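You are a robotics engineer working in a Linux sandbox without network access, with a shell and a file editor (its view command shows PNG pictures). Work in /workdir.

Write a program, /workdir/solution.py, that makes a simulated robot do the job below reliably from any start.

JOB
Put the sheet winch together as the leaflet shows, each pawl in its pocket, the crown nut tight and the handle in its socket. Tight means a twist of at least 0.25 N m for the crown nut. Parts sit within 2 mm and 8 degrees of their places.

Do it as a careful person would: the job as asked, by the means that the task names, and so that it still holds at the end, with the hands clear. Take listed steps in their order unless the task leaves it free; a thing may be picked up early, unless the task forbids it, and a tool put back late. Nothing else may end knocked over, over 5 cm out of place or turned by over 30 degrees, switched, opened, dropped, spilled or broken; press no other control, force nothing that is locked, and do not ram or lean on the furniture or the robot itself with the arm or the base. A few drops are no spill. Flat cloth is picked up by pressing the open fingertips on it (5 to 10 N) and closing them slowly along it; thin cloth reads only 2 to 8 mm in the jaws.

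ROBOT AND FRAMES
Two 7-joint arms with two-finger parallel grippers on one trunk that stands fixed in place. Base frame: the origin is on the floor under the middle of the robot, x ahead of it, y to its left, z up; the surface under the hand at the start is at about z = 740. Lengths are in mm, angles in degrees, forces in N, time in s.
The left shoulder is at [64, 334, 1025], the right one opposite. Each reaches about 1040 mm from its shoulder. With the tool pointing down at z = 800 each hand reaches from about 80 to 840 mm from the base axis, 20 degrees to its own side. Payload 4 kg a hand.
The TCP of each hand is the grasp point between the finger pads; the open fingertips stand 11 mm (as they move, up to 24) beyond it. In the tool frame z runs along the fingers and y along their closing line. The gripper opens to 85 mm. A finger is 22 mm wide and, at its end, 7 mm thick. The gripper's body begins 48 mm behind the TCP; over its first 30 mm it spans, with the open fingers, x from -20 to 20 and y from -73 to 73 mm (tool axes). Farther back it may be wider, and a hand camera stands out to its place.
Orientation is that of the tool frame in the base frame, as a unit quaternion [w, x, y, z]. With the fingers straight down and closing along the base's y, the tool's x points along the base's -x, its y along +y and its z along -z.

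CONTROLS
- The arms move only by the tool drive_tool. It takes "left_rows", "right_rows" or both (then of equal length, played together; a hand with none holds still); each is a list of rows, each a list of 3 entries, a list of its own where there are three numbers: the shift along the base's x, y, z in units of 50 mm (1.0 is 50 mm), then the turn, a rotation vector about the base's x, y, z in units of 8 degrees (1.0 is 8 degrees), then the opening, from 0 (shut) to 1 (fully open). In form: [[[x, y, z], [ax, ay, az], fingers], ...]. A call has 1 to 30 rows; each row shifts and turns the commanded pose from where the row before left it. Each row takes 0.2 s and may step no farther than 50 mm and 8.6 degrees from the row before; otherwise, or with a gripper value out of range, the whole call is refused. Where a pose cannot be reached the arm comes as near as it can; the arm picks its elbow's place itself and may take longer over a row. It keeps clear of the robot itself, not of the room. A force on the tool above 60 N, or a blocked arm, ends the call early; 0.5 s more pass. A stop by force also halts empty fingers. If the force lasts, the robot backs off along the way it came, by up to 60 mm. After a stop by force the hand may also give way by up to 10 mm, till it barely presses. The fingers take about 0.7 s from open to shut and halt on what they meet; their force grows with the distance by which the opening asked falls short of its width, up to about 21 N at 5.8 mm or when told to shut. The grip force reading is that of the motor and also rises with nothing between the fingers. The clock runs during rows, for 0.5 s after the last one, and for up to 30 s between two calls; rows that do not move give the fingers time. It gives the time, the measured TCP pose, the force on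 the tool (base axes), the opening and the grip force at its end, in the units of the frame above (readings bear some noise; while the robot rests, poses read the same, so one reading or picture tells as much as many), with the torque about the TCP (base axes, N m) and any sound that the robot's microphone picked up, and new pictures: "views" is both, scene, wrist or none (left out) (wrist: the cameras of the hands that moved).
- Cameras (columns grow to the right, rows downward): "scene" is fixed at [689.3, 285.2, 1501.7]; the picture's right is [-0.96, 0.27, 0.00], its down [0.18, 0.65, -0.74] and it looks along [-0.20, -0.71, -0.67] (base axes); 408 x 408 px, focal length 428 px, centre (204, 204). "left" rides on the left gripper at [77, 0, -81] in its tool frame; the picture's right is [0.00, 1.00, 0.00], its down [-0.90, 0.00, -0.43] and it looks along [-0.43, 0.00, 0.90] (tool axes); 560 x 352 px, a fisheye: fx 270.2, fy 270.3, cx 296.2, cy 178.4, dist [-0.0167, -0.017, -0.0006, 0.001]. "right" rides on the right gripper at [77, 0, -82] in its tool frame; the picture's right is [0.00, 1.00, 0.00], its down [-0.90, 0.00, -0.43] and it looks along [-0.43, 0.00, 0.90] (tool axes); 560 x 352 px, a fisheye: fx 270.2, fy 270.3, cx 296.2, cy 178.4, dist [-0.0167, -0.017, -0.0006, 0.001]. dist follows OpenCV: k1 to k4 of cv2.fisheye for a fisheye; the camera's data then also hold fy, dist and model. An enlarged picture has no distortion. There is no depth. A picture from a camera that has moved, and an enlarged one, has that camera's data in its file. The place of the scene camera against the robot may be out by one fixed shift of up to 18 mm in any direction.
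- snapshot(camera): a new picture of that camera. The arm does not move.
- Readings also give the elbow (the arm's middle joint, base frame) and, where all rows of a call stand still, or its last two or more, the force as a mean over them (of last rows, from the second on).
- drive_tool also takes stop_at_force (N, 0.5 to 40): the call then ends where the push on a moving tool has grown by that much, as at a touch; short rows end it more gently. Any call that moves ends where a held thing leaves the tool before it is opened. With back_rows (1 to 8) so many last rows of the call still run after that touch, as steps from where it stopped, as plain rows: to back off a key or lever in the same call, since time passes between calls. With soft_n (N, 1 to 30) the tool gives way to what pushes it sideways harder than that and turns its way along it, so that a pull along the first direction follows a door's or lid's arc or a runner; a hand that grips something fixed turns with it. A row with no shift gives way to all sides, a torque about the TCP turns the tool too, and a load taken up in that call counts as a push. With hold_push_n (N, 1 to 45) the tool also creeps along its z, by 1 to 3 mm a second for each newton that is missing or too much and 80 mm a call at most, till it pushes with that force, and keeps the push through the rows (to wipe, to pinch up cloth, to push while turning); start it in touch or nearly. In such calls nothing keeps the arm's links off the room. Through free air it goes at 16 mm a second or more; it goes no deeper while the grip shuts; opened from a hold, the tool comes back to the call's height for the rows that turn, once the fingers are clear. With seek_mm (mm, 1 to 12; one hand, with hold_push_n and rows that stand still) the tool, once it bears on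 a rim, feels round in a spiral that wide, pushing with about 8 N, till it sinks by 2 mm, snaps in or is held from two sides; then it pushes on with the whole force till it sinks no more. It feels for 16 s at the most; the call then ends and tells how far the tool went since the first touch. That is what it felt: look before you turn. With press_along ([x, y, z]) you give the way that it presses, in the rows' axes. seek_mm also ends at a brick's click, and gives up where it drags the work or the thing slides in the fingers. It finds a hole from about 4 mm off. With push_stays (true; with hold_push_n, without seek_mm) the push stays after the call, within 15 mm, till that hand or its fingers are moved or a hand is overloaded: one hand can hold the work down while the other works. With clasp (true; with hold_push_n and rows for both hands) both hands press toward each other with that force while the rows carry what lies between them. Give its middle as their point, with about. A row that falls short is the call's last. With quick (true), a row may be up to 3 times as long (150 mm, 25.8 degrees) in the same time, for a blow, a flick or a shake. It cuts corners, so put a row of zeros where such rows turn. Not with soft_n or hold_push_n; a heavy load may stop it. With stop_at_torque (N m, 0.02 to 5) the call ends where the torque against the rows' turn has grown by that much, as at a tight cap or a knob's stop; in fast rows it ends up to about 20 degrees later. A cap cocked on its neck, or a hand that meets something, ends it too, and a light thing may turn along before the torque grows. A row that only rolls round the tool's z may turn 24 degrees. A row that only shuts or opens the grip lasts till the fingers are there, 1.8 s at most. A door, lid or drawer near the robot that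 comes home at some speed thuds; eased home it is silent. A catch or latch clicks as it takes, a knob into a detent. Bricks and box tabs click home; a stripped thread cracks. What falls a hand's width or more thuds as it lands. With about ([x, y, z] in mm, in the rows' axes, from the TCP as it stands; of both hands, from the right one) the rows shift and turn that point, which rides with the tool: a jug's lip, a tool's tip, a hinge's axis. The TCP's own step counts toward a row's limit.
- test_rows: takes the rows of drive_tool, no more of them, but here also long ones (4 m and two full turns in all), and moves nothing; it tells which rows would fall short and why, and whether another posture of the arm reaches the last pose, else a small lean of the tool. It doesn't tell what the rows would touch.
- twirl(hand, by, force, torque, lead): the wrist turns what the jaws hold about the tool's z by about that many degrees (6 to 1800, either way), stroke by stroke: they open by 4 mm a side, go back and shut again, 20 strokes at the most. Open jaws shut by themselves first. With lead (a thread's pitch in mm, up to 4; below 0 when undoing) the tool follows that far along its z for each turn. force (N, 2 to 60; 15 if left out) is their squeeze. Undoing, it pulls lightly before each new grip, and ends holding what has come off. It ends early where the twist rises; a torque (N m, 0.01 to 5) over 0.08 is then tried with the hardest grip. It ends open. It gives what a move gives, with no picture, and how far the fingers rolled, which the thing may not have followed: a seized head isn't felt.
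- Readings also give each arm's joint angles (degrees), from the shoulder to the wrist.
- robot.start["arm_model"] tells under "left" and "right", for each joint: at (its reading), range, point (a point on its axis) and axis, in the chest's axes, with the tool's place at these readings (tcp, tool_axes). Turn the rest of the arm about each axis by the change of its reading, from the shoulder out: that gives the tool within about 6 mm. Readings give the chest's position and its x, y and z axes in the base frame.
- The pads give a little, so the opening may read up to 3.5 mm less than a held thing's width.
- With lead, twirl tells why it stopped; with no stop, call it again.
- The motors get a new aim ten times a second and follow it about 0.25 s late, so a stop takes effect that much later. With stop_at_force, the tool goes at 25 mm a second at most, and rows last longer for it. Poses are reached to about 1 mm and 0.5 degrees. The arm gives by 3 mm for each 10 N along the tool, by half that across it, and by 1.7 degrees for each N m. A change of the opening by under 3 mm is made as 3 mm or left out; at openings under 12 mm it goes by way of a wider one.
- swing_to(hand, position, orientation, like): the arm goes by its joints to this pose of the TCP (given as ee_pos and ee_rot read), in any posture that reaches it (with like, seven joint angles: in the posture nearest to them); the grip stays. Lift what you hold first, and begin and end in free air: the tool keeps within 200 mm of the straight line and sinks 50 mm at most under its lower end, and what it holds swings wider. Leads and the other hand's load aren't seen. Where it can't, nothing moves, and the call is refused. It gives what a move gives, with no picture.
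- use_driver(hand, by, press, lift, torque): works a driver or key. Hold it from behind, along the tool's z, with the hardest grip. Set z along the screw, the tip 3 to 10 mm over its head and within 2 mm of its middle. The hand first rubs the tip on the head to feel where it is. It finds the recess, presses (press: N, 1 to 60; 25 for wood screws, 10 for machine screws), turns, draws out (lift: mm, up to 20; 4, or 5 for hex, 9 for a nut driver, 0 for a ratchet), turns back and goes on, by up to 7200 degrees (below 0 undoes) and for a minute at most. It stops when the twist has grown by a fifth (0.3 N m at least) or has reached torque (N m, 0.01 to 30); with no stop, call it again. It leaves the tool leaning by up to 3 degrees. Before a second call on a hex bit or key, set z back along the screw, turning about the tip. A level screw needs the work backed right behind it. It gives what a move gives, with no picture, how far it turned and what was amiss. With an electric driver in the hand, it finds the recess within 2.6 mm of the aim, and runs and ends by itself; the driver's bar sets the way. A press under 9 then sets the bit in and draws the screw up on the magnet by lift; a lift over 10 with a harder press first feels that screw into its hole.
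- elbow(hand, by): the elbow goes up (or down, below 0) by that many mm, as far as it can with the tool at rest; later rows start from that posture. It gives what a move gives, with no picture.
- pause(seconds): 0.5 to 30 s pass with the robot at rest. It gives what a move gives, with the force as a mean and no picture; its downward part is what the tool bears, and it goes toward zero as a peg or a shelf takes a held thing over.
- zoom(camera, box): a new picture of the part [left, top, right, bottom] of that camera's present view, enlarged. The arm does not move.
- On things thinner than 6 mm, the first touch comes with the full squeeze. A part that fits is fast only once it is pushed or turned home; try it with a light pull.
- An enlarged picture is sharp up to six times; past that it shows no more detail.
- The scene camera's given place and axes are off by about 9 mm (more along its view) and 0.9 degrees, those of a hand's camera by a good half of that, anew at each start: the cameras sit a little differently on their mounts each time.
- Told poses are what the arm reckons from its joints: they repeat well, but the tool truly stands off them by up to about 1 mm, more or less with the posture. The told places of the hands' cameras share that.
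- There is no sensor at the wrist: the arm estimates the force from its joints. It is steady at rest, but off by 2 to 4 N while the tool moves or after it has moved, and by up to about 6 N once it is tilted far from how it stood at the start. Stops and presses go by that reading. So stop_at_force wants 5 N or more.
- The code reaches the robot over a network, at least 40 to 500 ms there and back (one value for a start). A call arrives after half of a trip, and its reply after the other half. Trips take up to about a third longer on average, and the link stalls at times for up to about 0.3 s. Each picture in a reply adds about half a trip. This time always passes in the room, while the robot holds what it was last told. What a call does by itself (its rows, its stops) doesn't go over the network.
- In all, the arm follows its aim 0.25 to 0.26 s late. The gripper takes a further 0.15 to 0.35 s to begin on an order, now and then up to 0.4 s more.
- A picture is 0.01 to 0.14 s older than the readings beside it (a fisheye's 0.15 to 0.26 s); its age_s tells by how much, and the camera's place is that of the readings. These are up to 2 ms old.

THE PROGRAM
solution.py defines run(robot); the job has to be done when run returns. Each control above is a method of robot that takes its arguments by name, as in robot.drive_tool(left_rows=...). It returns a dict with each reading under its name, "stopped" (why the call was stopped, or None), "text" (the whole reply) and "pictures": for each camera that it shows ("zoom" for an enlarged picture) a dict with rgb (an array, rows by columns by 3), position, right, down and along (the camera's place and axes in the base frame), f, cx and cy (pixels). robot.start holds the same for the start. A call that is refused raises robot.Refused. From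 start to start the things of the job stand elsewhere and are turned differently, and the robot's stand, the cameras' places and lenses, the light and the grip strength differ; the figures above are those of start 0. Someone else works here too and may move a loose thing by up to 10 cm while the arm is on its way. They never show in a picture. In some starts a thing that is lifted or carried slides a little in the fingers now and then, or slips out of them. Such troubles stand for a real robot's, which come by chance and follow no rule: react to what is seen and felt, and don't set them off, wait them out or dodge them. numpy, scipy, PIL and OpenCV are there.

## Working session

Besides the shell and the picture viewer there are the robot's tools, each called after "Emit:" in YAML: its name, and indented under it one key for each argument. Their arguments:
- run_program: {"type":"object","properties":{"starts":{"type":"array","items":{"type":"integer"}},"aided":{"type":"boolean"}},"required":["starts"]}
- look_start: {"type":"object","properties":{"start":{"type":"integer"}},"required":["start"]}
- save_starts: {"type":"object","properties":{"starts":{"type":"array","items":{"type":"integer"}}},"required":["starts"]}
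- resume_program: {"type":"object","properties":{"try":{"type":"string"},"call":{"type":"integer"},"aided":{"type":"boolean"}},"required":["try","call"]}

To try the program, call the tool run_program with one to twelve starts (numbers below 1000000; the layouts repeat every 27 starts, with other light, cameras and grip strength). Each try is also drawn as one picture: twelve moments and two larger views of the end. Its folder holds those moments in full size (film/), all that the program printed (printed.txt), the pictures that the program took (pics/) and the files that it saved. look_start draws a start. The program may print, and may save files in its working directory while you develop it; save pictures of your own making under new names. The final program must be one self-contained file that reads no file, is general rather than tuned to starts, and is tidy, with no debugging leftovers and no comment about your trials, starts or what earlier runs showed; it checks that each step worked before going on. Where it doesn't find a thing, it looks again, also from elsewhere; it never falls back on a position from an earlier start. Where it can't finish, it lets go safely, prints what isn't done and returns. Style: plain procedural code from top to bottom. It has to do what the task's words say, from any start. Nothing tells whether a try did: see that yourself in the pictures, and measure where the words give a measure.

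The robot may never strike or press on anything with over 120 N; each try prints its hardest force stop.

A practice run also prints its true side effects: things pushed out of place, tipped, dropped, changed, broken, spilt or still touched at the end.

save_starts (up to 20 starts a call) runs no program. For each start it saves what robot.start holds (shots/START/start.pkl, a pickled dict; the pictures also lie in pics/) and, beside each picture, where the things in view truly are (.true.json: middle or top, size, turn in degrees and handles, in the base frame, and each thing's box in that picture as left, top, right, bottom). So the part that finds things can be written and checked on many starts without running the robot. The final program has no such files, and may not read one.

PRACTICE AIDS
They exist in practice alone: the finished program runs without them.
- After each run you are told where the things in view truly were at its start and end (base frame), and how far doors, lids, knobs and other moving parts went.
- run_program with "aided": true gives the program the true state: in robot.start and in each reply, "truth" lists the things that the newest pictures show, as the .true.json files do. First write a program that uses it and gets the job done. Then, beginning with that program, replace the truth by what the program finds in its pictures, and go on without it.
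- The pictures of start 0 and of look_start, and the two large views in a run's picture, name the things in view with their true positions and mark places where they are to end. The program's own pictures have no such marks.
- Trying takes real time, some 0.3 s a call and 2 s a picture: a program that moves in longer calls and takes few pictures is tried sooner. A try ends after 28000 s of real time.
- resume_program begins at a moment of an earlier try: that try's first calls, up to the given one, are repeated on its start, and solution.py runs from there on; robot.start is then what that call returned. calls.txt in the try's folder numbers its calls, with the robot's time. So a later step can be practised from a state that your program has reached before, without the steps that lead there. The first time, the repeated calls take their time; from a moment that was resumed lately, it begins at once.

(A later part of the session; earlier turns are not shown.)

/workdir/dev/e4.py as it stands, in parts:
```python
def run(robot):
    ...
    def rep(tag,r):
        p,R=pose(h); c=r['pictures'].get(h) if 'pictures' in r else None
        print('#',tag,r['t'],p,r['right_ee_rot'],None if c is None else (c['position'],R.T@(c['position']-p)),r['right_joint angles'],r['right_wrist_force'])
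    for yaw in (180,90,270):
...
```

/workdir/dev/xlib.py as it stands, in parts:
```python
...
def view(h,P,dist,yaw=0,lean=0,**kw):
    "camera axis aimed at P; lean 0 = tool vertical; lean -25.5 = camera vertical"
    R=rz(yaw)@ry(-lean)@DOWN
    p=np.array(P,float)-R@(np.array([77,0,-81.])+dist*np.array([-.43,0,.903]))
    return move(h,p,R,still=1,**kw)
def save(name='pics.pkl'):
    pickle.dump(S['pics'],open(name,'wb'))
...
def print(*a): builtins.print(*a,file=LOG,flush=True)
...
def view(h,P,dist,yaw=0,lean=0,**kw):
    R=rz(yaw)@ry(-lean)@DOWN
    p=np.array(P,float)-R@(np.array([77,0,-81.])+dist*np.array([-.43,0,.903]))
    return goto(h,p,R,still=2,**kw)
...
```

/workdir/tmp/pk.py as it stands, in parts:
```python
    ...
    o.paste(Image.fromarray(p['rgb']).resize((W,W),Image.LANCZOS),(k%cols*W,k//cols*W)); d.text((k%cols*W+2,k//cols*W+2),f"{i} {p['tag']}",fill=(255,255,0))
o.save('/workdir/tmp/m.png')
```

Emit:
run_program:
  starts: [4]
  aided: true

```text
start 4: the program ran to its end; ended at 55 s after 45 calls; force stops 0; side effects: none; picture: runs/008_start4/film.png
truly, at the start (base frame, mm): pawl middle [621.0, 203.0, 747.0], turned 111.0 degrees; pawl middle [526.0, 74.0, 747.0], turned 86.0 degrees; pawl middle [665.0, 184.0, 747.0], turned -162.0 degrees; pawl middle [574.0, 232.0, 747.0], turned -142.0 degrees; winch spindle middle [770.0, -230.0, 796.0], turned -90.0 degrees; thrust washer middle [763.0, 283.0, 759.0], turned -93.0 degrees; roller bearing middle [657.0, -178.0, 751.0], turned 114.0 degrees; bearing spacer middle [890.0, 327.0, 745.0], turned -164.0 degrees; roller bearing middle [918.0, 220.0, 751.0], turned 123.0 degrees; winch drum middle [620.0, 331.0, 768.0], turned -60.0 degrees; wide-bore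 jaw middle [836.0, -76.0, 748.0], turned -8.0 degrees; stripper ring middle [501.0, -183.0, 745.0], turned -158.0 degrees; crown jaw middle [535.0, -396.0, 747.0], turned -174.0 degrees; nylon washer middle [760.0, 195.0, 759.0], turned -90.0 degrees; feeder arm middle [612.0, 51.0, 745.0], turned -177.0 degrees; winch handle middle [586.0, -336.0, 781.0], turned 126.0 degrees
truly, at the end (base frame, mm): pawl middle [621.0, 203.0, 747.0], turned 111.0 degrees; pawl middle [526.0, 74.0, 747.0], turned 86.0 degrees; pawl middle [665.0, 184.0, 747.0], turned -162.0 degrees; pawl middle [574.0, 232.0, 747.0], turned -142.0 degrees; winch spindle middle [770.0, -230.0, 796.0], turned -90.0 degrees; thrust washer middle [763.0, 283.0, 759.0], turned -93.0 degrees; roller bearing middle [657.0, -178.0, 751.0], turned 114.0 degrees; bearing spacer middle [890.0, 327.0, 745.0], turned -164.0 degrees; roller bearing middle [918.0, 220.0, 751.0], turned 123.0 degrees; winch drum middle [620.0, 331.0, 768.0], turned -60.0 degrees; wide-bore jaw middle [836.0, -76.0, 748.0], turned -8.0 degrees; stripper ring middle [501.0, -183.0, 745.0], turned -158.0 degrees; crown jaw middle [535.0, -396.0, 747.0], turned -174.0 degrees; nylon washer middle [760.0, 195.0, 759.0], turned -90.0 degrees; feeder arm middle [612.0, 51.0, 745.0], turned -177.0 degrees; winch handle middle [586.0, -336.0, 781.0], turned 126.0 degrees
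```

```bash
cd /workdir; grep '^#' runs/008*/log.txt | sed 's/array//g; s/, /,/g; s/  */ /g' | awk 'NR<=15{print} NR>15{print $2,$4,$5,$6,$7,$(NF-1)}'
```

```text
# arr 14.0 [600.1 -79.9 950.9] [0.001,1.0,0.0,-0.001] (([ 678.7, -79.6,1031.2]),([ 78.44, -0.14,-80.46])) [21.1,43.9,-8.1,59.0,5.8,77.6,-28.2] [-1.5,0.2,2.2]
# still 14.8 [599.8 -80.3 950.4] [0.0,1.0,0.0,-0.001] (([ 678.4, -80.1,1030.6]),([ 78.44, -0.2 ,-80.36])) [21.0,43.8,-8.2,59.4,5.7,77.2,-28.2] [-0.5,0.1,1.9]
# still 15.6 [599.7 -80.3 950.6] [0.0,1.0,0.0,-0.001] (([ 678.4, -80.1,1030.8]),([ 78.54, -0.2 ,-80.36])) [21.0,43.8,-8.2,59.4,5.7,77.2,-28.2] [-0.5,0.1,1.9]
# still 16.4 [599.7 -80.3 950.5] [0.0,1.0,0.0,-0.001] (([ 678.4, -80.1,1030.7]),([ 78.54, -0.2 ,-80.36])) [21.0,43.8,-8.2,59.4,5.7,77.2,-28.2] [-0.5,0.1,2.0]
# still 17.2 [599.7 -80.3 950.5] [0.0,1.0,0.0,-0.001] (([ 678.4, -80.1,1030.7]),([ 78.54, -0.2 ,-80.36])) [21.0,43.8,-8.2,59.4,5.8,77.2,-28.2] [-0.6,0.1,1.9]
# arr 20.7 [599.9 -80.3 950.4] [0.0,-0.706,0.708,-0.003] (([ 600.3,-157.6,1030.8]),([ 77.64, -0.96,-80.07])) [30.8,43.3,13.0,60.2,-8.9,77.2,-109.4] [-1.3,-0.3,1.1]
# still 21.5 [599.9 -80.3 950.3] [0.0,-0.707,0.707,-0.003] (([ 600.3,-157.6,1030.7]),([ 77.64, -0.74,-80.07])) [30.8,43.3,13.0,60.3,-8.9,77.2,-109.3] [-1.1,-0.6,1.2]
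# still 22.3 [599.9 -80.3 950.3] [0.0,-0.707,0.707,-0.003] (([ 600.4,-157.6,1030.7]),([ 77.64, -0.84,-80.07])) [30.8,43.3,13.0,60.3,-8.9,77.2,-109.3] [-1.1,-0.4,1.2]
# still 23.1 [599.9 -80.3 950.3] [0.0,-0.707,0.707,-0.003] (([ 600.4,-157.6,1030.7]),([ 77.64, -0.84,-80.07])) [30.8,43.3,13.0,60.3,-8.9,77.2,-109.3] [-1.1,-0.6,1.1]
# still 23.9 [599.9 -80.3 950.3] [0.0,-0.707,0.707,-0.003] (([ 600.4,-157.6,1030.7]),([ 77.64, -0.84,-80.07])) [30.8,43.3,13.0,60.3,-8.9,77.2,-109.3] [-1.1,-0.6,1.2]
# arr 29.9 [599.7 -80.6 950.6] [0.003,0.707,0.708,0.002] (([ 599.7, -2.6,1030.7]),([ 77.89, 0.68,-80.21])) [12.4,46.0,-28.3,59.6,20.7,78.5,53.0] [0.3,-0.7,1.3]
# still 30.8 [599.6 -80.5 950.9] [0.003,0.707,0.707,0.002] (([ 599.9, -2.5,1031. ]),([ 77.89, 0.87,-80.21])) [12.5,46.0,-28.3,59.6,20.6,78.5,52.9] [0.3,-0.4,1.2]
# still 31.6 [599.6 -80.5 950.9] [0.003,0.707,0.707,0.002] (([ 599.9, -2.5,1030.9]),([ 77.89, 0.87,-80.11])) [12.5,46.0,-28.3,59.6,20.6,78.5,52.8] [0.3,-0.4,1.2]
# still 32.4 [599.6 -80.5 950.9] [0.003,0.707,0.707,0.002] (([ 599.9, -2.5,1030.9]),([ 77.89, 0.87,-80.11])) [12.5,46.0,-28.3,59.6,20.6,78.5,52.8] [0.2,-0.4,1.2]
# still 33.2 [599.6 -80.5 950.9] [0.003,0.707,0.707,0.002] (([ 599.9, -2.5,1031. ]),([ 77.89, 0.87,-80.21])) [12.5,46.0,-28.3,59.6,20.6,78.5,52.8] [0.2,-0.3,1.2]
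x0.2 [599.6 -80.5 950.9] [0.003,0.707,0.707,0.002] [12.5,46.0,-28.3,59.6,20.6,78.5,52.8]
x0.2 [600.4 -79.8 950.7] [0.003,0.707,0.707,0.002] [12.5,46.1,-28.2,59.3,20.6,78.6,52.9]
x0.2 [600.2 -80.2 950.2] [0.003,0.707,0.707,0.002] [12.5,46.1,-28.2,59.5,20.7,78.5,52.9]
x0.2 [600.2 -80.2 950.3] [0.003,0.707,0.707,0.002] [12.5,46.1,-28.2,59.5,20.6,78.5,52.9]
x0.2 [600.2 -80.2 950.2] [0.003,0.707,0.707,0.002] [12.5,46.1,-28.2,59.5,20.7,78.5,52.9]
x0.2 [601. -80.1 950.1] [0.003,0.707,0.707,0.002] [12.5,46.3,-28.2,59.2,20.7,78.6,52.9]
x0.2 [601.1 -80. 950.6] [0.003,0.707,0.707,0.002] [12.5,46.2,-28.2,59.2,20.7,78.6,52.9]
x0.2 [601.1 -80. 950.5] [0.003,0.707,0.707,0.002] [12.5,46.2,-28.2,59.2,20.7,78.6,52.9]
x0.2 [601.1 -80. 950.5] [0.003,0.707,0.707,0.002] [12.5,46.2,-28.2,59.2,20.7,78.6,52.9]
x0.2 [602.4 -80.4 950.3] [0.003,0.707,0.707,0.002] [12.5,46.4,-28.2,58.9,20.7,78.8,53.1]
x0.2 [602.4 -80.4 950.5] [0.003,0.707,0.707,0.002] [12.5,46.4,-28.2,58.9,20.7,78.8,53.1]
x0.2 [602.4 -80.4 950.6] [0.003,0.707,0.707,0.002] [12.5,46.4,-28.2,58.9,20.7,78.8,53.1]
x0.2 [602.4 -80.4 950.5] [0.003,0.707,0.707,0.002] [12.5,46.4,-28.2,58.9,20.7,78.8,53.1]
x0.2 [602.4 -80.4 950.5] [0.003,0.707,0.707,0.002] [12.5,46.4,-28.2,58.9,20.7,78.8,53.1]
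x-0.2 [602.4 -80.4 950.5] [0.003,0.707,0.707,0.002] [12.5,46.4,-28.2,58.9,20.7,78.8,53.1]
x-0.2 [602.4 -80.4 950.5] [0.003,0.707,0.707,0.002] [12.5,46.4,-28.2,58.9,20.7,78.8,53.1]
x-0.2 [602.4 -80.4 950.5] [0.003,0.707,0.707,0.002] [12.5,46.4,-28.2,58.9,20.7,78.8,53.1]
x-0.2 [602.4 -80.4 950.5] [0.003,0.707,0.707,0.002] [12.5,46.4,-28.2,58.9,20.7,78.8,53.1]
x-0.2 [602.4 -80.4 950.5] [0.003,0.707,0.707,0.002] [12.5,46.4,-28.2,58.9,20.7,78.8,53.1]
x-0.2 [601.6 -80.2 950.4] [0.003,0.707,0.707,0.002] [12.5,46.2,-28.2,59.1,20.7,78.7,53.0]
x-0.2 [601.6 -80.2 950.1] [0.003,0.707,0.707,0.002] [12.5,46.3,-28.2,59.1,20.7,78.6,53.0]
x-0.2 [601.6 -80.2 950.2] [0.003,0.707,0.707,0.002] [12.5,46.3,-28.2,59.1,20.7,78.6,53.0]
x-0.2 [601.6 -80.2 950.2] [0.003,0.707,0.707,0.002] [12.5,46.3,-28.2,59.1,20.7,78.6,53.0]
x-0.2 [600.2 -80.1 950.4] [0.003,0.707,0.707,0.002] [12.5,46.1,-28.2,59.5,20.6,78.5,52.9]
x-0.2 [600.2 -80.1 950.2] [0.003,0.707,0.707,0.002] [12.5,46.1,-28.2,59.5,20.6,78.5,52.9]
x-0.2 [600.2 -80.1 950.2] [0.003,0.707,0.707,0.002] [12.5,46.1,-28.2,59.5,20.6,78.5,52.9]
x-0.2 [600.2 -80.1 950.3] [0.003,0.707,0.707,0.002] [12.5,46.1,-28.2,59.5,20.6,78.5,52.9]
x-0.2 [600.2 -80.1 950.3] [0.003,0.707,0.707,0.002] [12.5,46.1,-28.2,59.5,20.6,78.5,52.9]
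```

```bash
cd /workdir
python3 - <<'E'
import pickle,numpy as np
from scipy.spatial.transform import Rotation as Rot
np.set_printoptions(precision=4,suppress=True)
for h in ('left','right'):
    o=[];a=[]
    for s in range(29):
        d=pickle.load(open(f'/workdir/shots/{s}/start.pkl','rb')); c=d['pictures'][h]
        R=np.array(d['arm_model'][h]['tool_axes']).T
        o.append(R.T@(c['position']-d[h+'_ee_pos'])); a.append(np.r_[R.T@c['along'],R.T@c['right']])
    print(np.mean(o,0),np.std(o,0),np.mean(a,0),np.std(a,0))
E
cat > dev/s1_shapes.py <<'E'
import itertools

import cv2
import numpy as np
from numpy.lib.stride_tricks import sliding_window_view
from scipy.spatial import ConvexHull
from scipy.spatial.transform import Rotation

X, Y, Z = np.eye(3)


# ---------------------------------------------------------------- poses

def unit(v):
    return v / np.maximum(np.linalg.norm(v, axis=-1, keepdims=True), 1e-12)


def turn(vector):
    """Rotation matrix of a rotation vector in degrees."""
    return Rotation.from_rotvec(vector, degrees=True).as_matrix()


def turn_vector(matrix):
    return Rotation.from_matrix(matrix).as_rotvec(degrees=True)


def turn_between(a, b):
    """Rotation vector of the shortest turn from direction a to direction b."""
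    axis = np.cross(a, b)
    return unit(axis) * np.degrees(np.arctan2(np.linalg.norm(axis), np.dot(a, b)))


def angle_between(a, b):
    return np.degrees(np.arccos(np.clip(np.sum(unit(a) * unit(b), axis=-1), -1, 1)))


def bearing(v):
    return np.degrees(np.arctan2(v[..., 1], v[..., 0]))


def wrap(angle):
    return (angle + 180) % 360 - 180


def frame(place=(0, 0, 0), axes=np.eye(3)):
    pose = np.eye(4)
    pose[:3, :3], pose[:3, 3] = axes, place
    return pose


def spun(vector):
    return frame(axes=turn(vector))


def inverse(pose):
    return frame(-pose[:3, :3].T @ pose[:3, 3], pose[:3, :3].T)


def moved(pose, points):
    return np.asarray(points, float) @ pose[:3, :3].T + pose[:3, 3]


# ---------------------------------------------------------------- shapes
# A solid is a stack of closed rings of vertices; a shape is a list of solids.

def circle(radius, flat=None, corners=48):
    """A circle, cut off at y = -flat if that is given."""
    angle = np.arange(corners) * 2 * np.pi / corners
    outline = radius * np.c_[np.cos(angle), np.sin(angle)]
    if flat:
        cut = np.flatnonzero(outline[:, 1] < -flat + 0.04 * radius)
        half = np.sqrt(radius ** 2 - flat ** 2)
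        outline[cut] = np.c_[np.linspace(-half, half, len(cut)), np.full(len(cut), -flat)]
    return outline


def rectangle(x0, x1, y0, y1):
    return np.array([[x0, y0], [x1, y0], [x1, y1], [x0, y1]], float)


def inset(outline, by):
    along = unit(np.roll(outline, -1, 0) - outline)
    inward = np.c_[-along[:, 1], along[:, 0]]
    both = inward + np.roll(inward, 1, 0)
    return outline + by * both / np.sum(both * inward, 1, keepdims=True)


def stack(*levels):
    return np.array([np.c_[outline, np.full(len(outline), z)] for outline, z in levels])


def lathe(*profile):
    return stack(*[(circle(radius), z) for radius, z in profile])


def prism(outline, z0, z1, chamfer=0):
    middle = 0 * outline + outline.mean(0)
    if not chamfer:
        return stack((middle, z0), (outline, z0), (outline, z1), (middle, z1))
    inner = inset(outline, chamfer)
    return stack((middle, z0), (inner, z0), (outline, z0 + chamfer), (outline, z1 - chamfer), (inner, z1), (middle, z1))


def block(x0, x1, y0, y1, z0, z1, chamfer=0):
    return prism(rectangle(x0, x1, y0, y1), z0, z1, chamfer)


def tube(bore, outside, height, lead_in, chamfer):
    mouth, face = inset(bore, -lead_in), inset(outside, chamfer)
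    return stack((mouth, 0), (face, 0), (outside, chamfer), (outside, height - chamfer), (face, height),
                 (mouth, height), (bore, height - lead_in), (bore, lead_in), (mouth, 0))


def make_shape(*solids, spacing=2.5):
    """Triangles of the solids, and points along their edges with the normals of the faces on either side."""
    vertices, triangles, edges, sides = [], [], [], []
    for rings in solids:
        index = sum(map(len, vertices)) + np.arange(rings[..., 0].size).reshape(rings.shape[:2])
        after, ahead = np.roll(index, -1, 1), np.roll(rings, -1, 1)
        normal = unit(np.cross(ahead[1:] - rings[:-1], rings[1:] - ahead[:-1]))
        first = 0 if np.allclose(rings[0], rings[-1]) else 1
        vertices.append(rings.reshape(-1, 3))
        triangles += [np.stack([index[:-1], after[:-1], after[1:]], -1), np.stack([index[:-1], after[1:], index[1:]], -1)]
        edges += [np.stack([index[first:-1], after[first:-1]], -1), np.stack([index[:-1], index[1:]], -1)]
        sides += [np.stack([np.roll(normal, 1, 0), normal], -2)[first:], np.stack([np.roll(normal, 1, 1), normal], -2)]
    vertices = np.concatenate(vertices)
    triangles = vertices[np.concatenate([t.reshape(-1, 3) for t in triangles])]
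    edges = np.concatenate([e.reshape(-1, 2) for e in edges])
    sides = np.concatenate([s.reshape(-1, 2, 3) for s in sides])
    facing = np.cross(triangles[:, 1] - triangles[:, 0], triangles[:, 2] - triangles[:, 0])
    real = np.linalg.norm(facing, axis=1) > 1e-6
    span = vertices[edges[:, 1]] - vertices[edges[:, 0]]
    length = np.linalg.norm(span, axis=1)
    count = np.ceil(length / spacing - 1e-6).astype(int)
    edge = np.repeat(np.arange(len(edges)), count)
    share = (np.arange(len(edge)) - (np.cumsum(count) - count)[edge] + 0.5) / count[edge]
    return dict(vertices=vertices, triangles=triangles[real], facing=unit(facing[real]),
                points=vertices[edges[edge, 0]] + share[:, None] * span[edge], along=unit(span[edge]),
                sides=sides[edge], length=length[edge] / count[edge],
                crease=np.sum(sides[edge, 0] * sides[edge, 1], 1) < 0.88,
                middle=(vertices.min(0) + vertices.max(0)) / 2, radius=np.linalg.norm(np.ptp(vertices, axis=0)) / 2,
                ends=edges[edge], share=share)


def hidden_by(shape, eye, points):
    """Which points lie behind the shape as seen from the eye, all in the shape's frame."""
    corners = shape["triangles"] - eye
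    corners = corners[np.sum(corners[:, 0] * shape["facing"], 1) < -1e-3]
    planes = np.cross(np.roll(corners, -1, 1), np.roll(corners, -2, 1))
    planes /= np.sum(planes[:, :1] * corners[:, :1], 2, keepdims=True)
    rays = points - eye
    a, b, c = planes.transpose(1, 0, 2).astype(np.float32) @ (rays - 0.5 * unit(rays)).T.astype(np.float32)
    return ((a >= 0) & (b >= 0) & (c >= 0) & (a + b + c > 1)).any(0)


def visible_edges(shape, eye):
    """Indices of the edge points that show from the eye: creases and outlines."""
    front = np.einsum("nij,nj->ni", shape["sides"], eye - shape["points"]) > 0
    index = np.flatnonzero((front[:, 0] != front[:, 1]) | (shape["crease"] & front[:, 0]))
    return index[~hidden_by(shape, eye, shape["points"][index] + 0.02 * shape["sides"][index].sum(1))]
E
cat > dev/s2_edges.py <<'E'


# ---------------------------------------------------------------- edges in pictures

def edge_energy(rgb, blur=1.0):
    """Structure tensor (xx, xy, yy) of a picture, scaled so that its grain is about 1."""
    smooth = cv2.GaussianBlur(np.sqrt(rgb.astype(np.float32) + 20), (0, 0), blur)
    gx, gy = cv2.Scharr(smooth, -1, 1, 0), cv2.Scharr(smooth, -1, 0, 1)
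    energy = np.dstack([(gx * gx).sum(2), (gx * gy).sum(2), (gy * gy).sum(2)])
    return energy / max(float(np.percentile(energy[::3, ::3, 0] + energy[::3, ::3, 2], 35)), 0.3)


def project(view, points):
    local = moved(inverse(view["pose"]), points)
    return local[..., :2] / np.maximum(local[..., 2:], 1) * view["f"] + view["centre"]


def in_picture(view, pixels, border=3):
    return np.all((pixels >= border) & (pixels < np.array(view["rgb"].shape[1::-1]) - 1 - border), -1)


def sample(image, pixels):
    pixels = pixels.astype(np.float32)
    return cv2.remap(image, pixels[..., 0], pixels[..., 1], cv2.INTER_LINEAR, borderMode=cv2.BORDER_REPLICATE)


def match_edges(view, points, along, reach):
    """For model edge points: their normals in the picture, the way to the best edge there (px) and its strength."""
    pixels = project(view, points)
    normal = unit(project(view, points + 0.1 * along) - pixels)[:, ::-1] * [1, -1]
    steps = np.arange(-int(1.6 * reach + 2), int(1.6 * reach + 2) + 1)
    energy = sample(view["energy"], pixels[:, None] + steps[:, None] * normal[:, None])
    nx, ny = normal[:, :1], normal[:, 1:]
    across = np.maximum(energy[..., 0] * nx * nx + 2 * energy[..., 1] * nx * ny + energy[..., 2] * ny * ny, 0)
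    askew = np.sqrt(np.maximum(energy[..., 0] + energy[..., 2] - across, 0))[:, 1:-1]
    across = np.sqrt(across)
    before, here, after = across[:, :-2], across[:, 1:-1], across[:, 2:]
    offset = steps[1:-1] + 0.5 * (after - before) / np.maximum(2 * here - before - after, 1e-6)
    strength = np.maximum(here - 2 * askew - 1.2, 0) * ((here >= before) & (here > after))
    strength = strength / (strength + 2)
    best = np.arange(len(points)), np.argmax(strength * np.exp(-np.minimum((offset / reach) ** 2, 30)), 1)
    return normal, np.where(strength[best] > 0, offset[best], 0), strength[best]
E
cat > dev/meas.py <<'E'
import pickle,glob,sys
exec(open('/workdir/dev/s1_shapes.py').read()); exec(open('/workdir/dev/s2_edges.py').read())
from PIL import Image
np.set_printoptions(precision=2,suppress=True,linewidth=200)
def load(run): return pickle.load(open(glob.glob(f'/workdir/runs/{run:03d}*/pics.pkl')[0],'rb'))
def mkview(p,x=np.zeros(6)):
    told=frame(p['position'],Rotation.from_matrix(np.c_[p['right'],p['down'],p['along']]).as_matrix())
    return dict(told=told,pose=told@frame(x[:3],turn(x[3:])),f=p['f'],centre=np.array([p['cx']-.5,p['cy']-.5]),rgb=p['rgb'],energy=edge_energy(p['rgb']),tag=p['tag'],truth=p.get('truth'),src=p)
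def overlay(v,items,sc=1.5):
    im=cv2.resize(v['rgb'],None,fx=sc,fy=sc,interpolation=cv2.INTER_CUBIC)
    for shape,pose in items:
        i=visible_edges(shape,moved(inverse(pose),v['pose'][:3,3]))
        for u in (project(v,moved(pose,shape['points'][i]))+.5)*sc-.5:
            if abs(u).max()<5000: cv2.circle(im,tuple(int(a*16) for a in u),14,(0,255,255),-1,cv2.LINE_AA,4)
    return im
def sheet(ims,cols,out='/workdir/tmp/m.png'):
    H=max(i.shape[0] for i in ims);W=max(i.shape[1] for i in ims); o=np.zeros((H*((len(ims)+cols-1)//cols),W*cols,3),np.uint8)
    for k,i in enumerate(ims): o[k//cols*H:k//cols*H+i.shape[0],k%cols*W:k%cols*W+i.shape[1]]=i
    Image.fromarray(o).save(out)
def fit_dims(build,dims,free,pose,views,x,reaches,fit_cam=False,dof=(0,1,2,3,4,5),per_view=0.2,dim_sd=2.):
    "joint fit of dims, pose, hand-eye, and per-viewpoint camera shifts"
    dims=dict(dims); x=np.array(x,float)
    keys=sorted(set(tuple(np.round(v['told'][:3,3]/5)) for v in views)); grp=[keys.index(tuple(np.round(v['told'][:3,3]/5))) for v in views]
    sh=np.zeros((len(keys),3))
    for reach in reaches:
        shape=make_shape(*build(dims)); dV=[]
        for k in free:
            d2=dict(dims); d2[k]+=1e-3; dV.append((np.concatenate([s.reshape(-1,3) for s in build(d2)])-shape['vertices'])/1e-3)
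        n=12+len(free)+3*len(keys); A=[];b=[];W=[]
        for v,g in zip(views,grp):
            v['pose']=frame(sh[g])@v['told']@frame(x[:3],turn(x[3:]))
            i=visible_edges(shape,moved(inverse(pose),v['pose'][:3,3])); P=moved(pose,shape['points'][i]); ok=in_picture(v,project(v,P)); i=i[ok];P=P[ok]
            if not len(i): continue
            L=moved(inverse(v['pose']),P); s=v['f']/L[:,2]; r=max(reach*np.median(s),1.)
            nrm,off,st=match_edges(v,P,shape['along'][i]@pose[:3,:3].T,r)
            gl=np.c_[nrm,-np.sum(nrm*L[:,:2],1)/L[:,2]]; gw=gl@v['pose'][:3,:3].T
            J=np.zeros((len(i),n)); J[:,:3]=gw; J[:,3:6]=np.cross(P-pose[:3,3],gw)*np.pi/180
            J[:,6:9]=-gl; J[:,9:12]=-np.cross(L,gl)*np.pi/180
            for k,d in enumerate(dV):
                f=shape['share'][i,None]; J[:,12+k]=np.sum((d[shape['ends'][i,0]]*(1-f)+d[shape['ends'][i,1]]*f)@pose[:3,:3].T*gw,1)
            J[:,12+len(free)+3*g:15+len(free)+3*g]=-gw
            A.append(J);b.append(off/s);W.append(st*np.minimum(shape['length'][i],2)/2/(1+(2*off/r)**2)/(r/np.median(s))**2)
        A=np.concatenate(A);b=np.concatenate(b);W=np.concatenate(W)
        pr=np.r_[[1e-3 if k in dof else 1e12 for k in range(6)],[1e-2 if fit_cam else 1e12]*6,[1/dim_sd**2]*len(free),[30/per_view**2]*sh.size]
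        g=A.T@(W*b); g[-sh.size:]-=pr[-sh.size:]*sh.ravel()
        d=np.linalg.solve(A.T@(A*W[:,None])+np.diag(pr),g)
        pose=frame(pose[:3,3]+d[:3],turn(d[3:6])@pose[:3,:3]); x+=d[6:12]
        for k,e in zip(free,d[12:]): dims[k]+=e
        sh+=d[-sh.size:].reshape(-1,3)
    for v,g in zip(views,grp): v['pose']=frame(sh[g])@v['told']@frame(x[:3],turn(x[3:]))
    print('rms %.3f'%np.sqrt(np.sum(W*b*b)/W.sum()),'pose',pose[:3,3],turn_vector(pose[:3,:3]),'cam',x,'shift',abs(sh).max(0),{k:round(float(dims[k]),2) for k in free})
    return dims,pose,x
def tri(views,pix):
    A=np.zeros((3,3));b=np.zeros(3)
    for v,u in zip(views,pix):
        d=unit(v['pose'][:3,:3]@np.r_[(np.array(u)-v['centre'])/v['f'],1]); M=np.eye(3)-np.outer(d,d); A+=M; b+=M@v['pose'][:3,3]
    return np.linalg.solve(A,b)
def plane(v,o,ex,ey,xr,yr,res=.1,grid=5):
    gx=np.arange(xr[0],xr[1],res);gy=np.arange(yr[1],yr[0],-res); a,b=np.meshgrid(gx,gy)
    im=sample(v['rgb'],project(v,np.array(o)+a[...,None]*ex+b[...,None]*ey)); g=im.copy()
    for t in range(-200,200,grid):
        cv2.line(g,(int(round((t-xr[0])/res)),0),(int(round((t-xr[0])/res)),9999),(0,255,255),1); cv2.line(g,(0,int(round((yr[1]-t)/res))),(9999,int(round((yr[1]-t)/res))),(0,255,255),1)
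    im=cv2.addWeighted(im,.78,g,.22,0)
    for t in range(-200,200,2*grid):
        cv2.putText(im,str(t),(int((t-xr[0])/res)-8,12),0,.4,(255,255,0)); cv2.putText(im,str(t),(0,int((yr[1]-t)/res)+4),0,.4,(255,255,0))
    return im
def side(v,o,xr,yr,res=.1,grid=5):
    return plane(v,o,unit(np.cross(np.array(o)-v['pose'][:3,3],Z)),Z,xr,yr,res,grid)
def sift_calib(views):
    from scipy.optimize import least_squares
    sift=cv2.SIFT_create(contrastThreshold=.006); F=[]
    for v in views:
        F.append(sift.detectAndCompute(cv2.cvtColor(v['rgb'],cv2.COLOR_RGB2GRAY),None))
    M=[]
    for i,j in itertools.combinations(range(len(views)),2):
        if np.linalg.norm(views[i]['told'][:3,3]-views[j]['told'][:3,3])<30: continue
        m=[a for a,b in cv2.BFMatcher().knnMatch(F[i][1],F[j][1],2) if a.distance<.7*b.distance]
        if len(m)>3: M.append((i,j,np.array([F[i][0][a.queryIdx].pt for a in m]),np.array([F[j][0][a.trainIdx].pt for a in m])))
    def res(x):
        o=[]
        for i,j,a,b in M:
            A,B=[views[k]['told']@frame(x[:3],turn(x[3:])) for k in (i,j)]
            da=np.c_[(a-views[i]['centre'])/views[i]['f'],np.ones(len(a))]@A[:3,:3].T; db=np.c_[(b-views[j]['centre'])/views[j]['f'],np.ones(len(a))]@B[:3,:3].T
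            o.append(unit(np.cross(da,db))@(A[:3,3]-B[:3,3]))
        return np.r_[np.concatenate(o),x*.1]
    x=np.zeros(6)
    for s in (5,2,.7,.3): x=least_squares(res,x,loss='cauchy',f_scale=s).x
    r=res(x); print('sift',x,len(r),(abs(r)<.5).sum())
    return x
E
cat > tmp/t.py <<'E'
exec(open('dev/meas.py').read())
P=load(7); V=[mkview(p) for p in P if p['tag'] in('base','disc','top') and 'box' in p]
x=sift_calib(V[::3]); V=[mkview(v['src'],x) for v in V]
o=[640,-80,740]
sheet([plane(V[0],[640,-80,756],X,Y,(-80,80),(-80,80),.2),side(V[15],o,(-80,80),(-10,150),.2)],2)
E
python3 tmp/t.py
```

```text
[ 76.8849   0.012  -81.9852] [0.4889 0.5797 0.1718] [-0.4303  0.0002  0.9027 -0.0002  1.     -0.0003] [0.0008 0.0009 0.0004 0.0007 0.     0.0008]
[ 76.9083   0.0755 -80.7877] [0.4839 0.4951 0.2493] [-0.4303  0.0002  0.9027 -0.0002  1.     -0.0003] [0.0009 0.0009 0.0004 0.0007 0.     0.0009]
sift [ -0.06   0.39 287.93   2.87  -7.78 -30.16] 955 171
```

View /workdir/tmp/m.png

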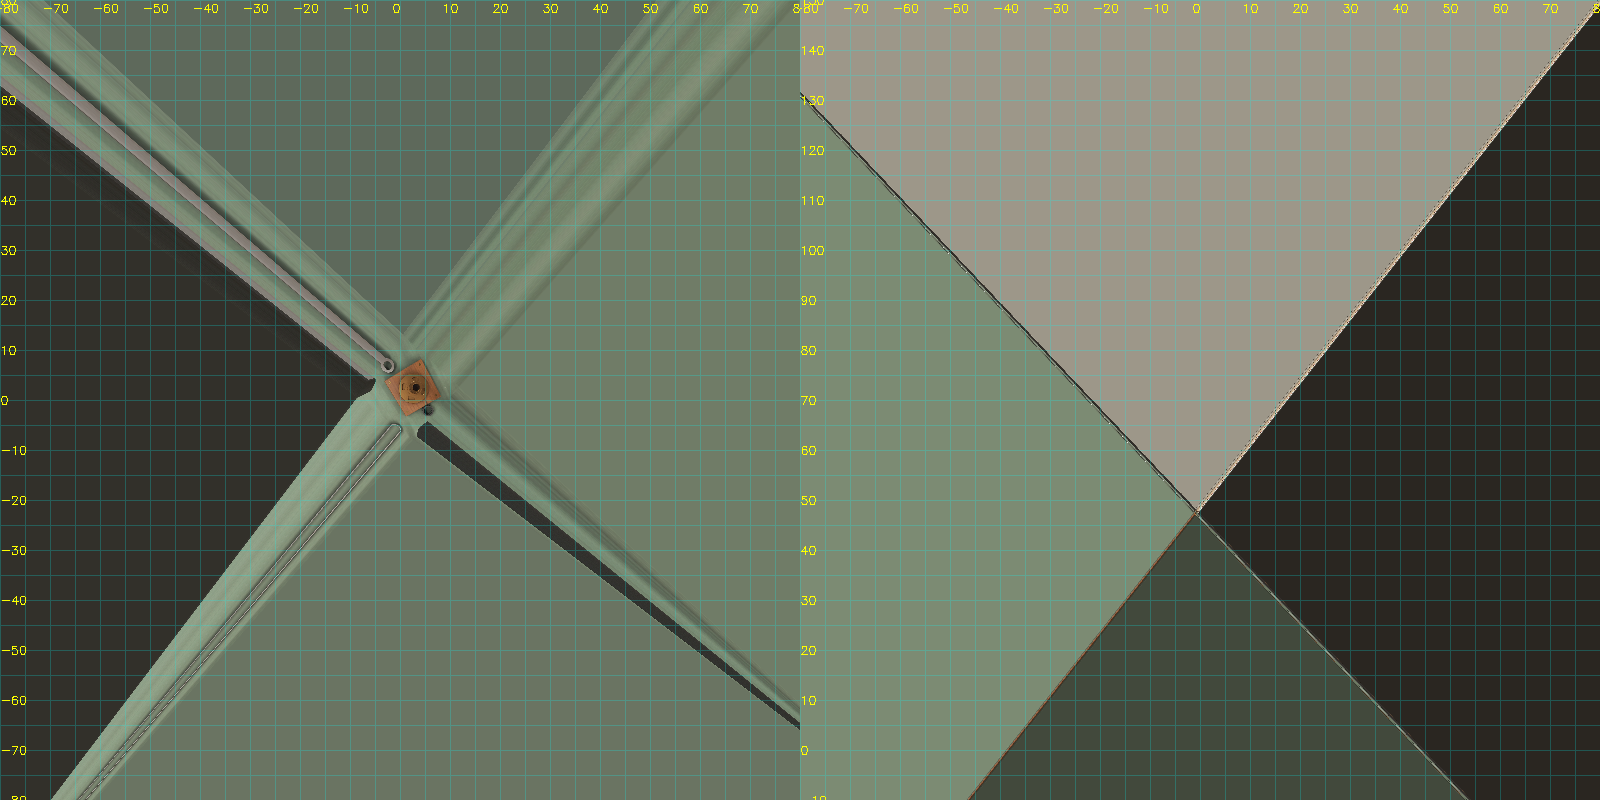

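```bash
cd /workdir; cat > tmp/t.py <<'E'
exec(open('dev/meas.py').read())
P=load(7); V=[mkview(p) for p in P if p['tag'] in('base','disc','top') and 'box' in p]
o=[640,-80,740]
sheet([plane(V[0],[640,-80,766],X,Y,(-80,80),(-80,80),.2),side(V[15],o,(-80,80),(-10,150),.2)],2)
E
python3 tmp/t.py
```

```text
(no output)
```

View /workdir/tmp/m.png

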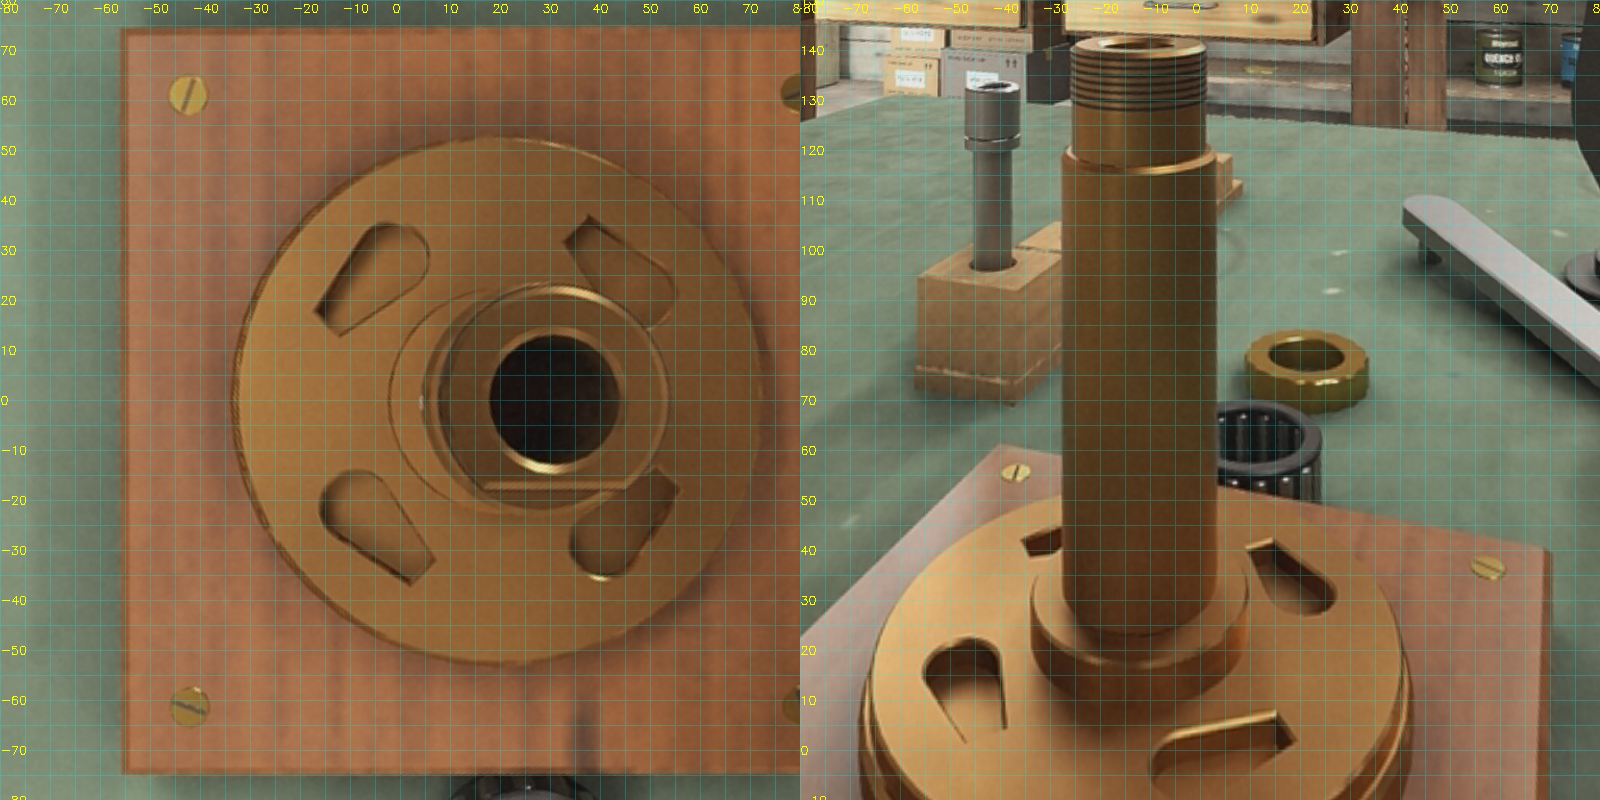

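```bash
cd /workdir; cat >> dev/s1_shapes.py <<'E'


def teardrop(radius, middle, tip, tip_half):
    """The outline of a pawl: round about y = middle, tapering to a blunt tip at y = tip."""
    points = np.r_[circle(radius, corners=24) + [0, middle], [[tip_half, tip], [-tip_half, tip]]]
    return points[ConvexHull(points).vertices]
E
cat > tmp/t.py <<'E'
exec(open('dev/meas.py').read())
P=load(7); V=[mkview(p) for p in P if p['tag'] in('base','disc','top') and 'box' in p]
def td(r,m,t,h):
    a=np.radians(np.linspace(168,372,15)); return np.r_[np.c_[r*np.cos(a),m+r*np.sin(a)],[[h,t],[-h,t]]]
def build(d):
    g=type('o',(),d)
    S=[block(-g.ph,g.ph,-g.ph,g.ph,0,g.pz,g.pc),
       lathe((g.r1,g.pz),(g.r1,g.z1-g.c1),(g.r1-g.c1,g.z1),(g.r2,g.z1),(g.r2,g.z2-g.c2),(g.r2-g.c2,g.z2),(46,g.z2)),
       lathe((25,g.z2),(g.r3,g.z2),(g.r3,g.z3-g.c3),(g.r3-g.c3,g.z3),(g.r4,g.z3),(g.r4,g.z4-g.c4),(g.r4-g.c4,g.z4),(10,g.z4)),
       stack((circle(g.r5,g.fl),g.z4),(circle(g.r5,g.fl),g.z5-g.c5),(inset(circle(g.r5,g.fl),g.c5),g.z5),(circle(g.r6+g.c6),g.z5),(circle(g.r6),g.z5-g.c6),(circle(g.r6),g.z4))]
    for k in range(4):
        o=td(g.kr,g.km,g.kt,g.kh)+[g.kx,0]; T=spun(Z*(45+90*k))
        S.append(moved(T,stack((inset(o,-4),g.z2),(inset(o,-g.kc),g.z2),(o,g.z2-g.kc),(o,g.kz),(0*o+o.mean(0),g.kz))))
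        S.append(moved(T,prism(circle(g.sr,corners=16)+[g.sx*2**.5,0],g.pz-1,g.pz+.3)))
    return S
d=dict(ph=75,pz=16,pc=1,r1=55,z1=21,c1=.8,r2=53,z2=26,c2=.8,r3=22,z3=34,c3=.6,r4=15.5,z4=118,c4=1,r5=13.5,fl=11,z5=140,c5=1,r6=7.7,c6=1,kr=7,km=-3.9,kt=12.8,kh=3.1,kx=35,kc=.6,kz=21,sr=4,sx=62)
pose=frame([660,-80,740]); x=np.zeros(6)
d,pose,x=fit_dims(build,d,[],pose,V[::3],x,[4,4,3,3,2,2],True,dof=(0,1,2,5))
big=[k for k in d if 'c' not in k and k not in('ph',)]
d,pose,x=fit_dims(build,d,big,pose,V[::3],x,[2,2,1.5,1.5,1,1,1,.7],True,dof=(0,1,2,5))
d,pose,x=fit_dims(build,d,[k for k in d if k!='ph'],pose,V,x,[.7,.7,.5,.5,.4,.4,.3,.3,.3,.25,.25,.2,.2],True,dof=(0,1,2,5))
s=make_shape(*build(d))
pickle.dump((d,pose,x),open('tmp/base.pkl','wb'))
sheet([overlay(V[i],[(s,pose)],1.1) for i in (1,2,15,16,17,22)],3)
E
time python3 tmp/t.py; cp tmp/t.py dev/fitbase.py
```

```text
rms 0.957 pose [654.83 -80.21 744.54] [-0.    0.    1.58] cam [ 1.61  1.11 -0.37 -0.73 -0.62 -1.81] shift [0.02 0.02 0.02] {}
rms 0.360 pose [651.66 -80.47 752.97] [-0.    0.    0.03] cam [ 0.85  3.99  5.5  -0.64 -0.62  0.06] shift [0.03 0.03 0.03] {'pz': 5.92, 'r1': 51.84, 'z1': 17.0, 'r2': 51.16, 'z2': 17.98, 'r3': 21.05, 'z3': 26.44, 'r4': 14.96, 'z4': 111.02, 'r5': 12.99, 'fl': 9.83, 'z5': 131.97, 'r6': 8.11, 'kr': 6.77, 'km': -4.93, 'kt': 12.72, 'kh': 3.34, 'kx': 33.89, 'kz': 17.63, 'sr': 3.72, 'sx': 61.66}
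rms 0.119 pose [650.8  -80.32 755.45] [-0.   0.  -0.1] cam [-1.23  7.19  7.69 -0.13 -0.24  0.23] shift [0.07 0.2  0.16] {'pz': 3.97, 'pc': 1.94, 'r1': 50.95, 'z1': 15.82, 'c1': 1.16, 'r2': 50.09, 'z2': 16.65, 'c2': 0.43, 'r3': 20.57, 'z3': 24.97, 'c3': 0.11, 'r4': 14.95, 'z4': 109.31, 'c4': 1.0, 'r5': 13.13, 'fl': 9.29, 'z5': 129.9, 'c5': 0.98, 'r6': 7.43, 'c6': 0.92, 'kr': 6.8, 'km': -5.01, 'kt': 12.73, 'kh': 3.3, 'kx': 33.58, 'kc': 0.43, 'kz': 15.96, 'sr': 3.79, 'sx': 61.07}
real	0m15.775s
user	0m25.381s
sys	0m2.786s
```

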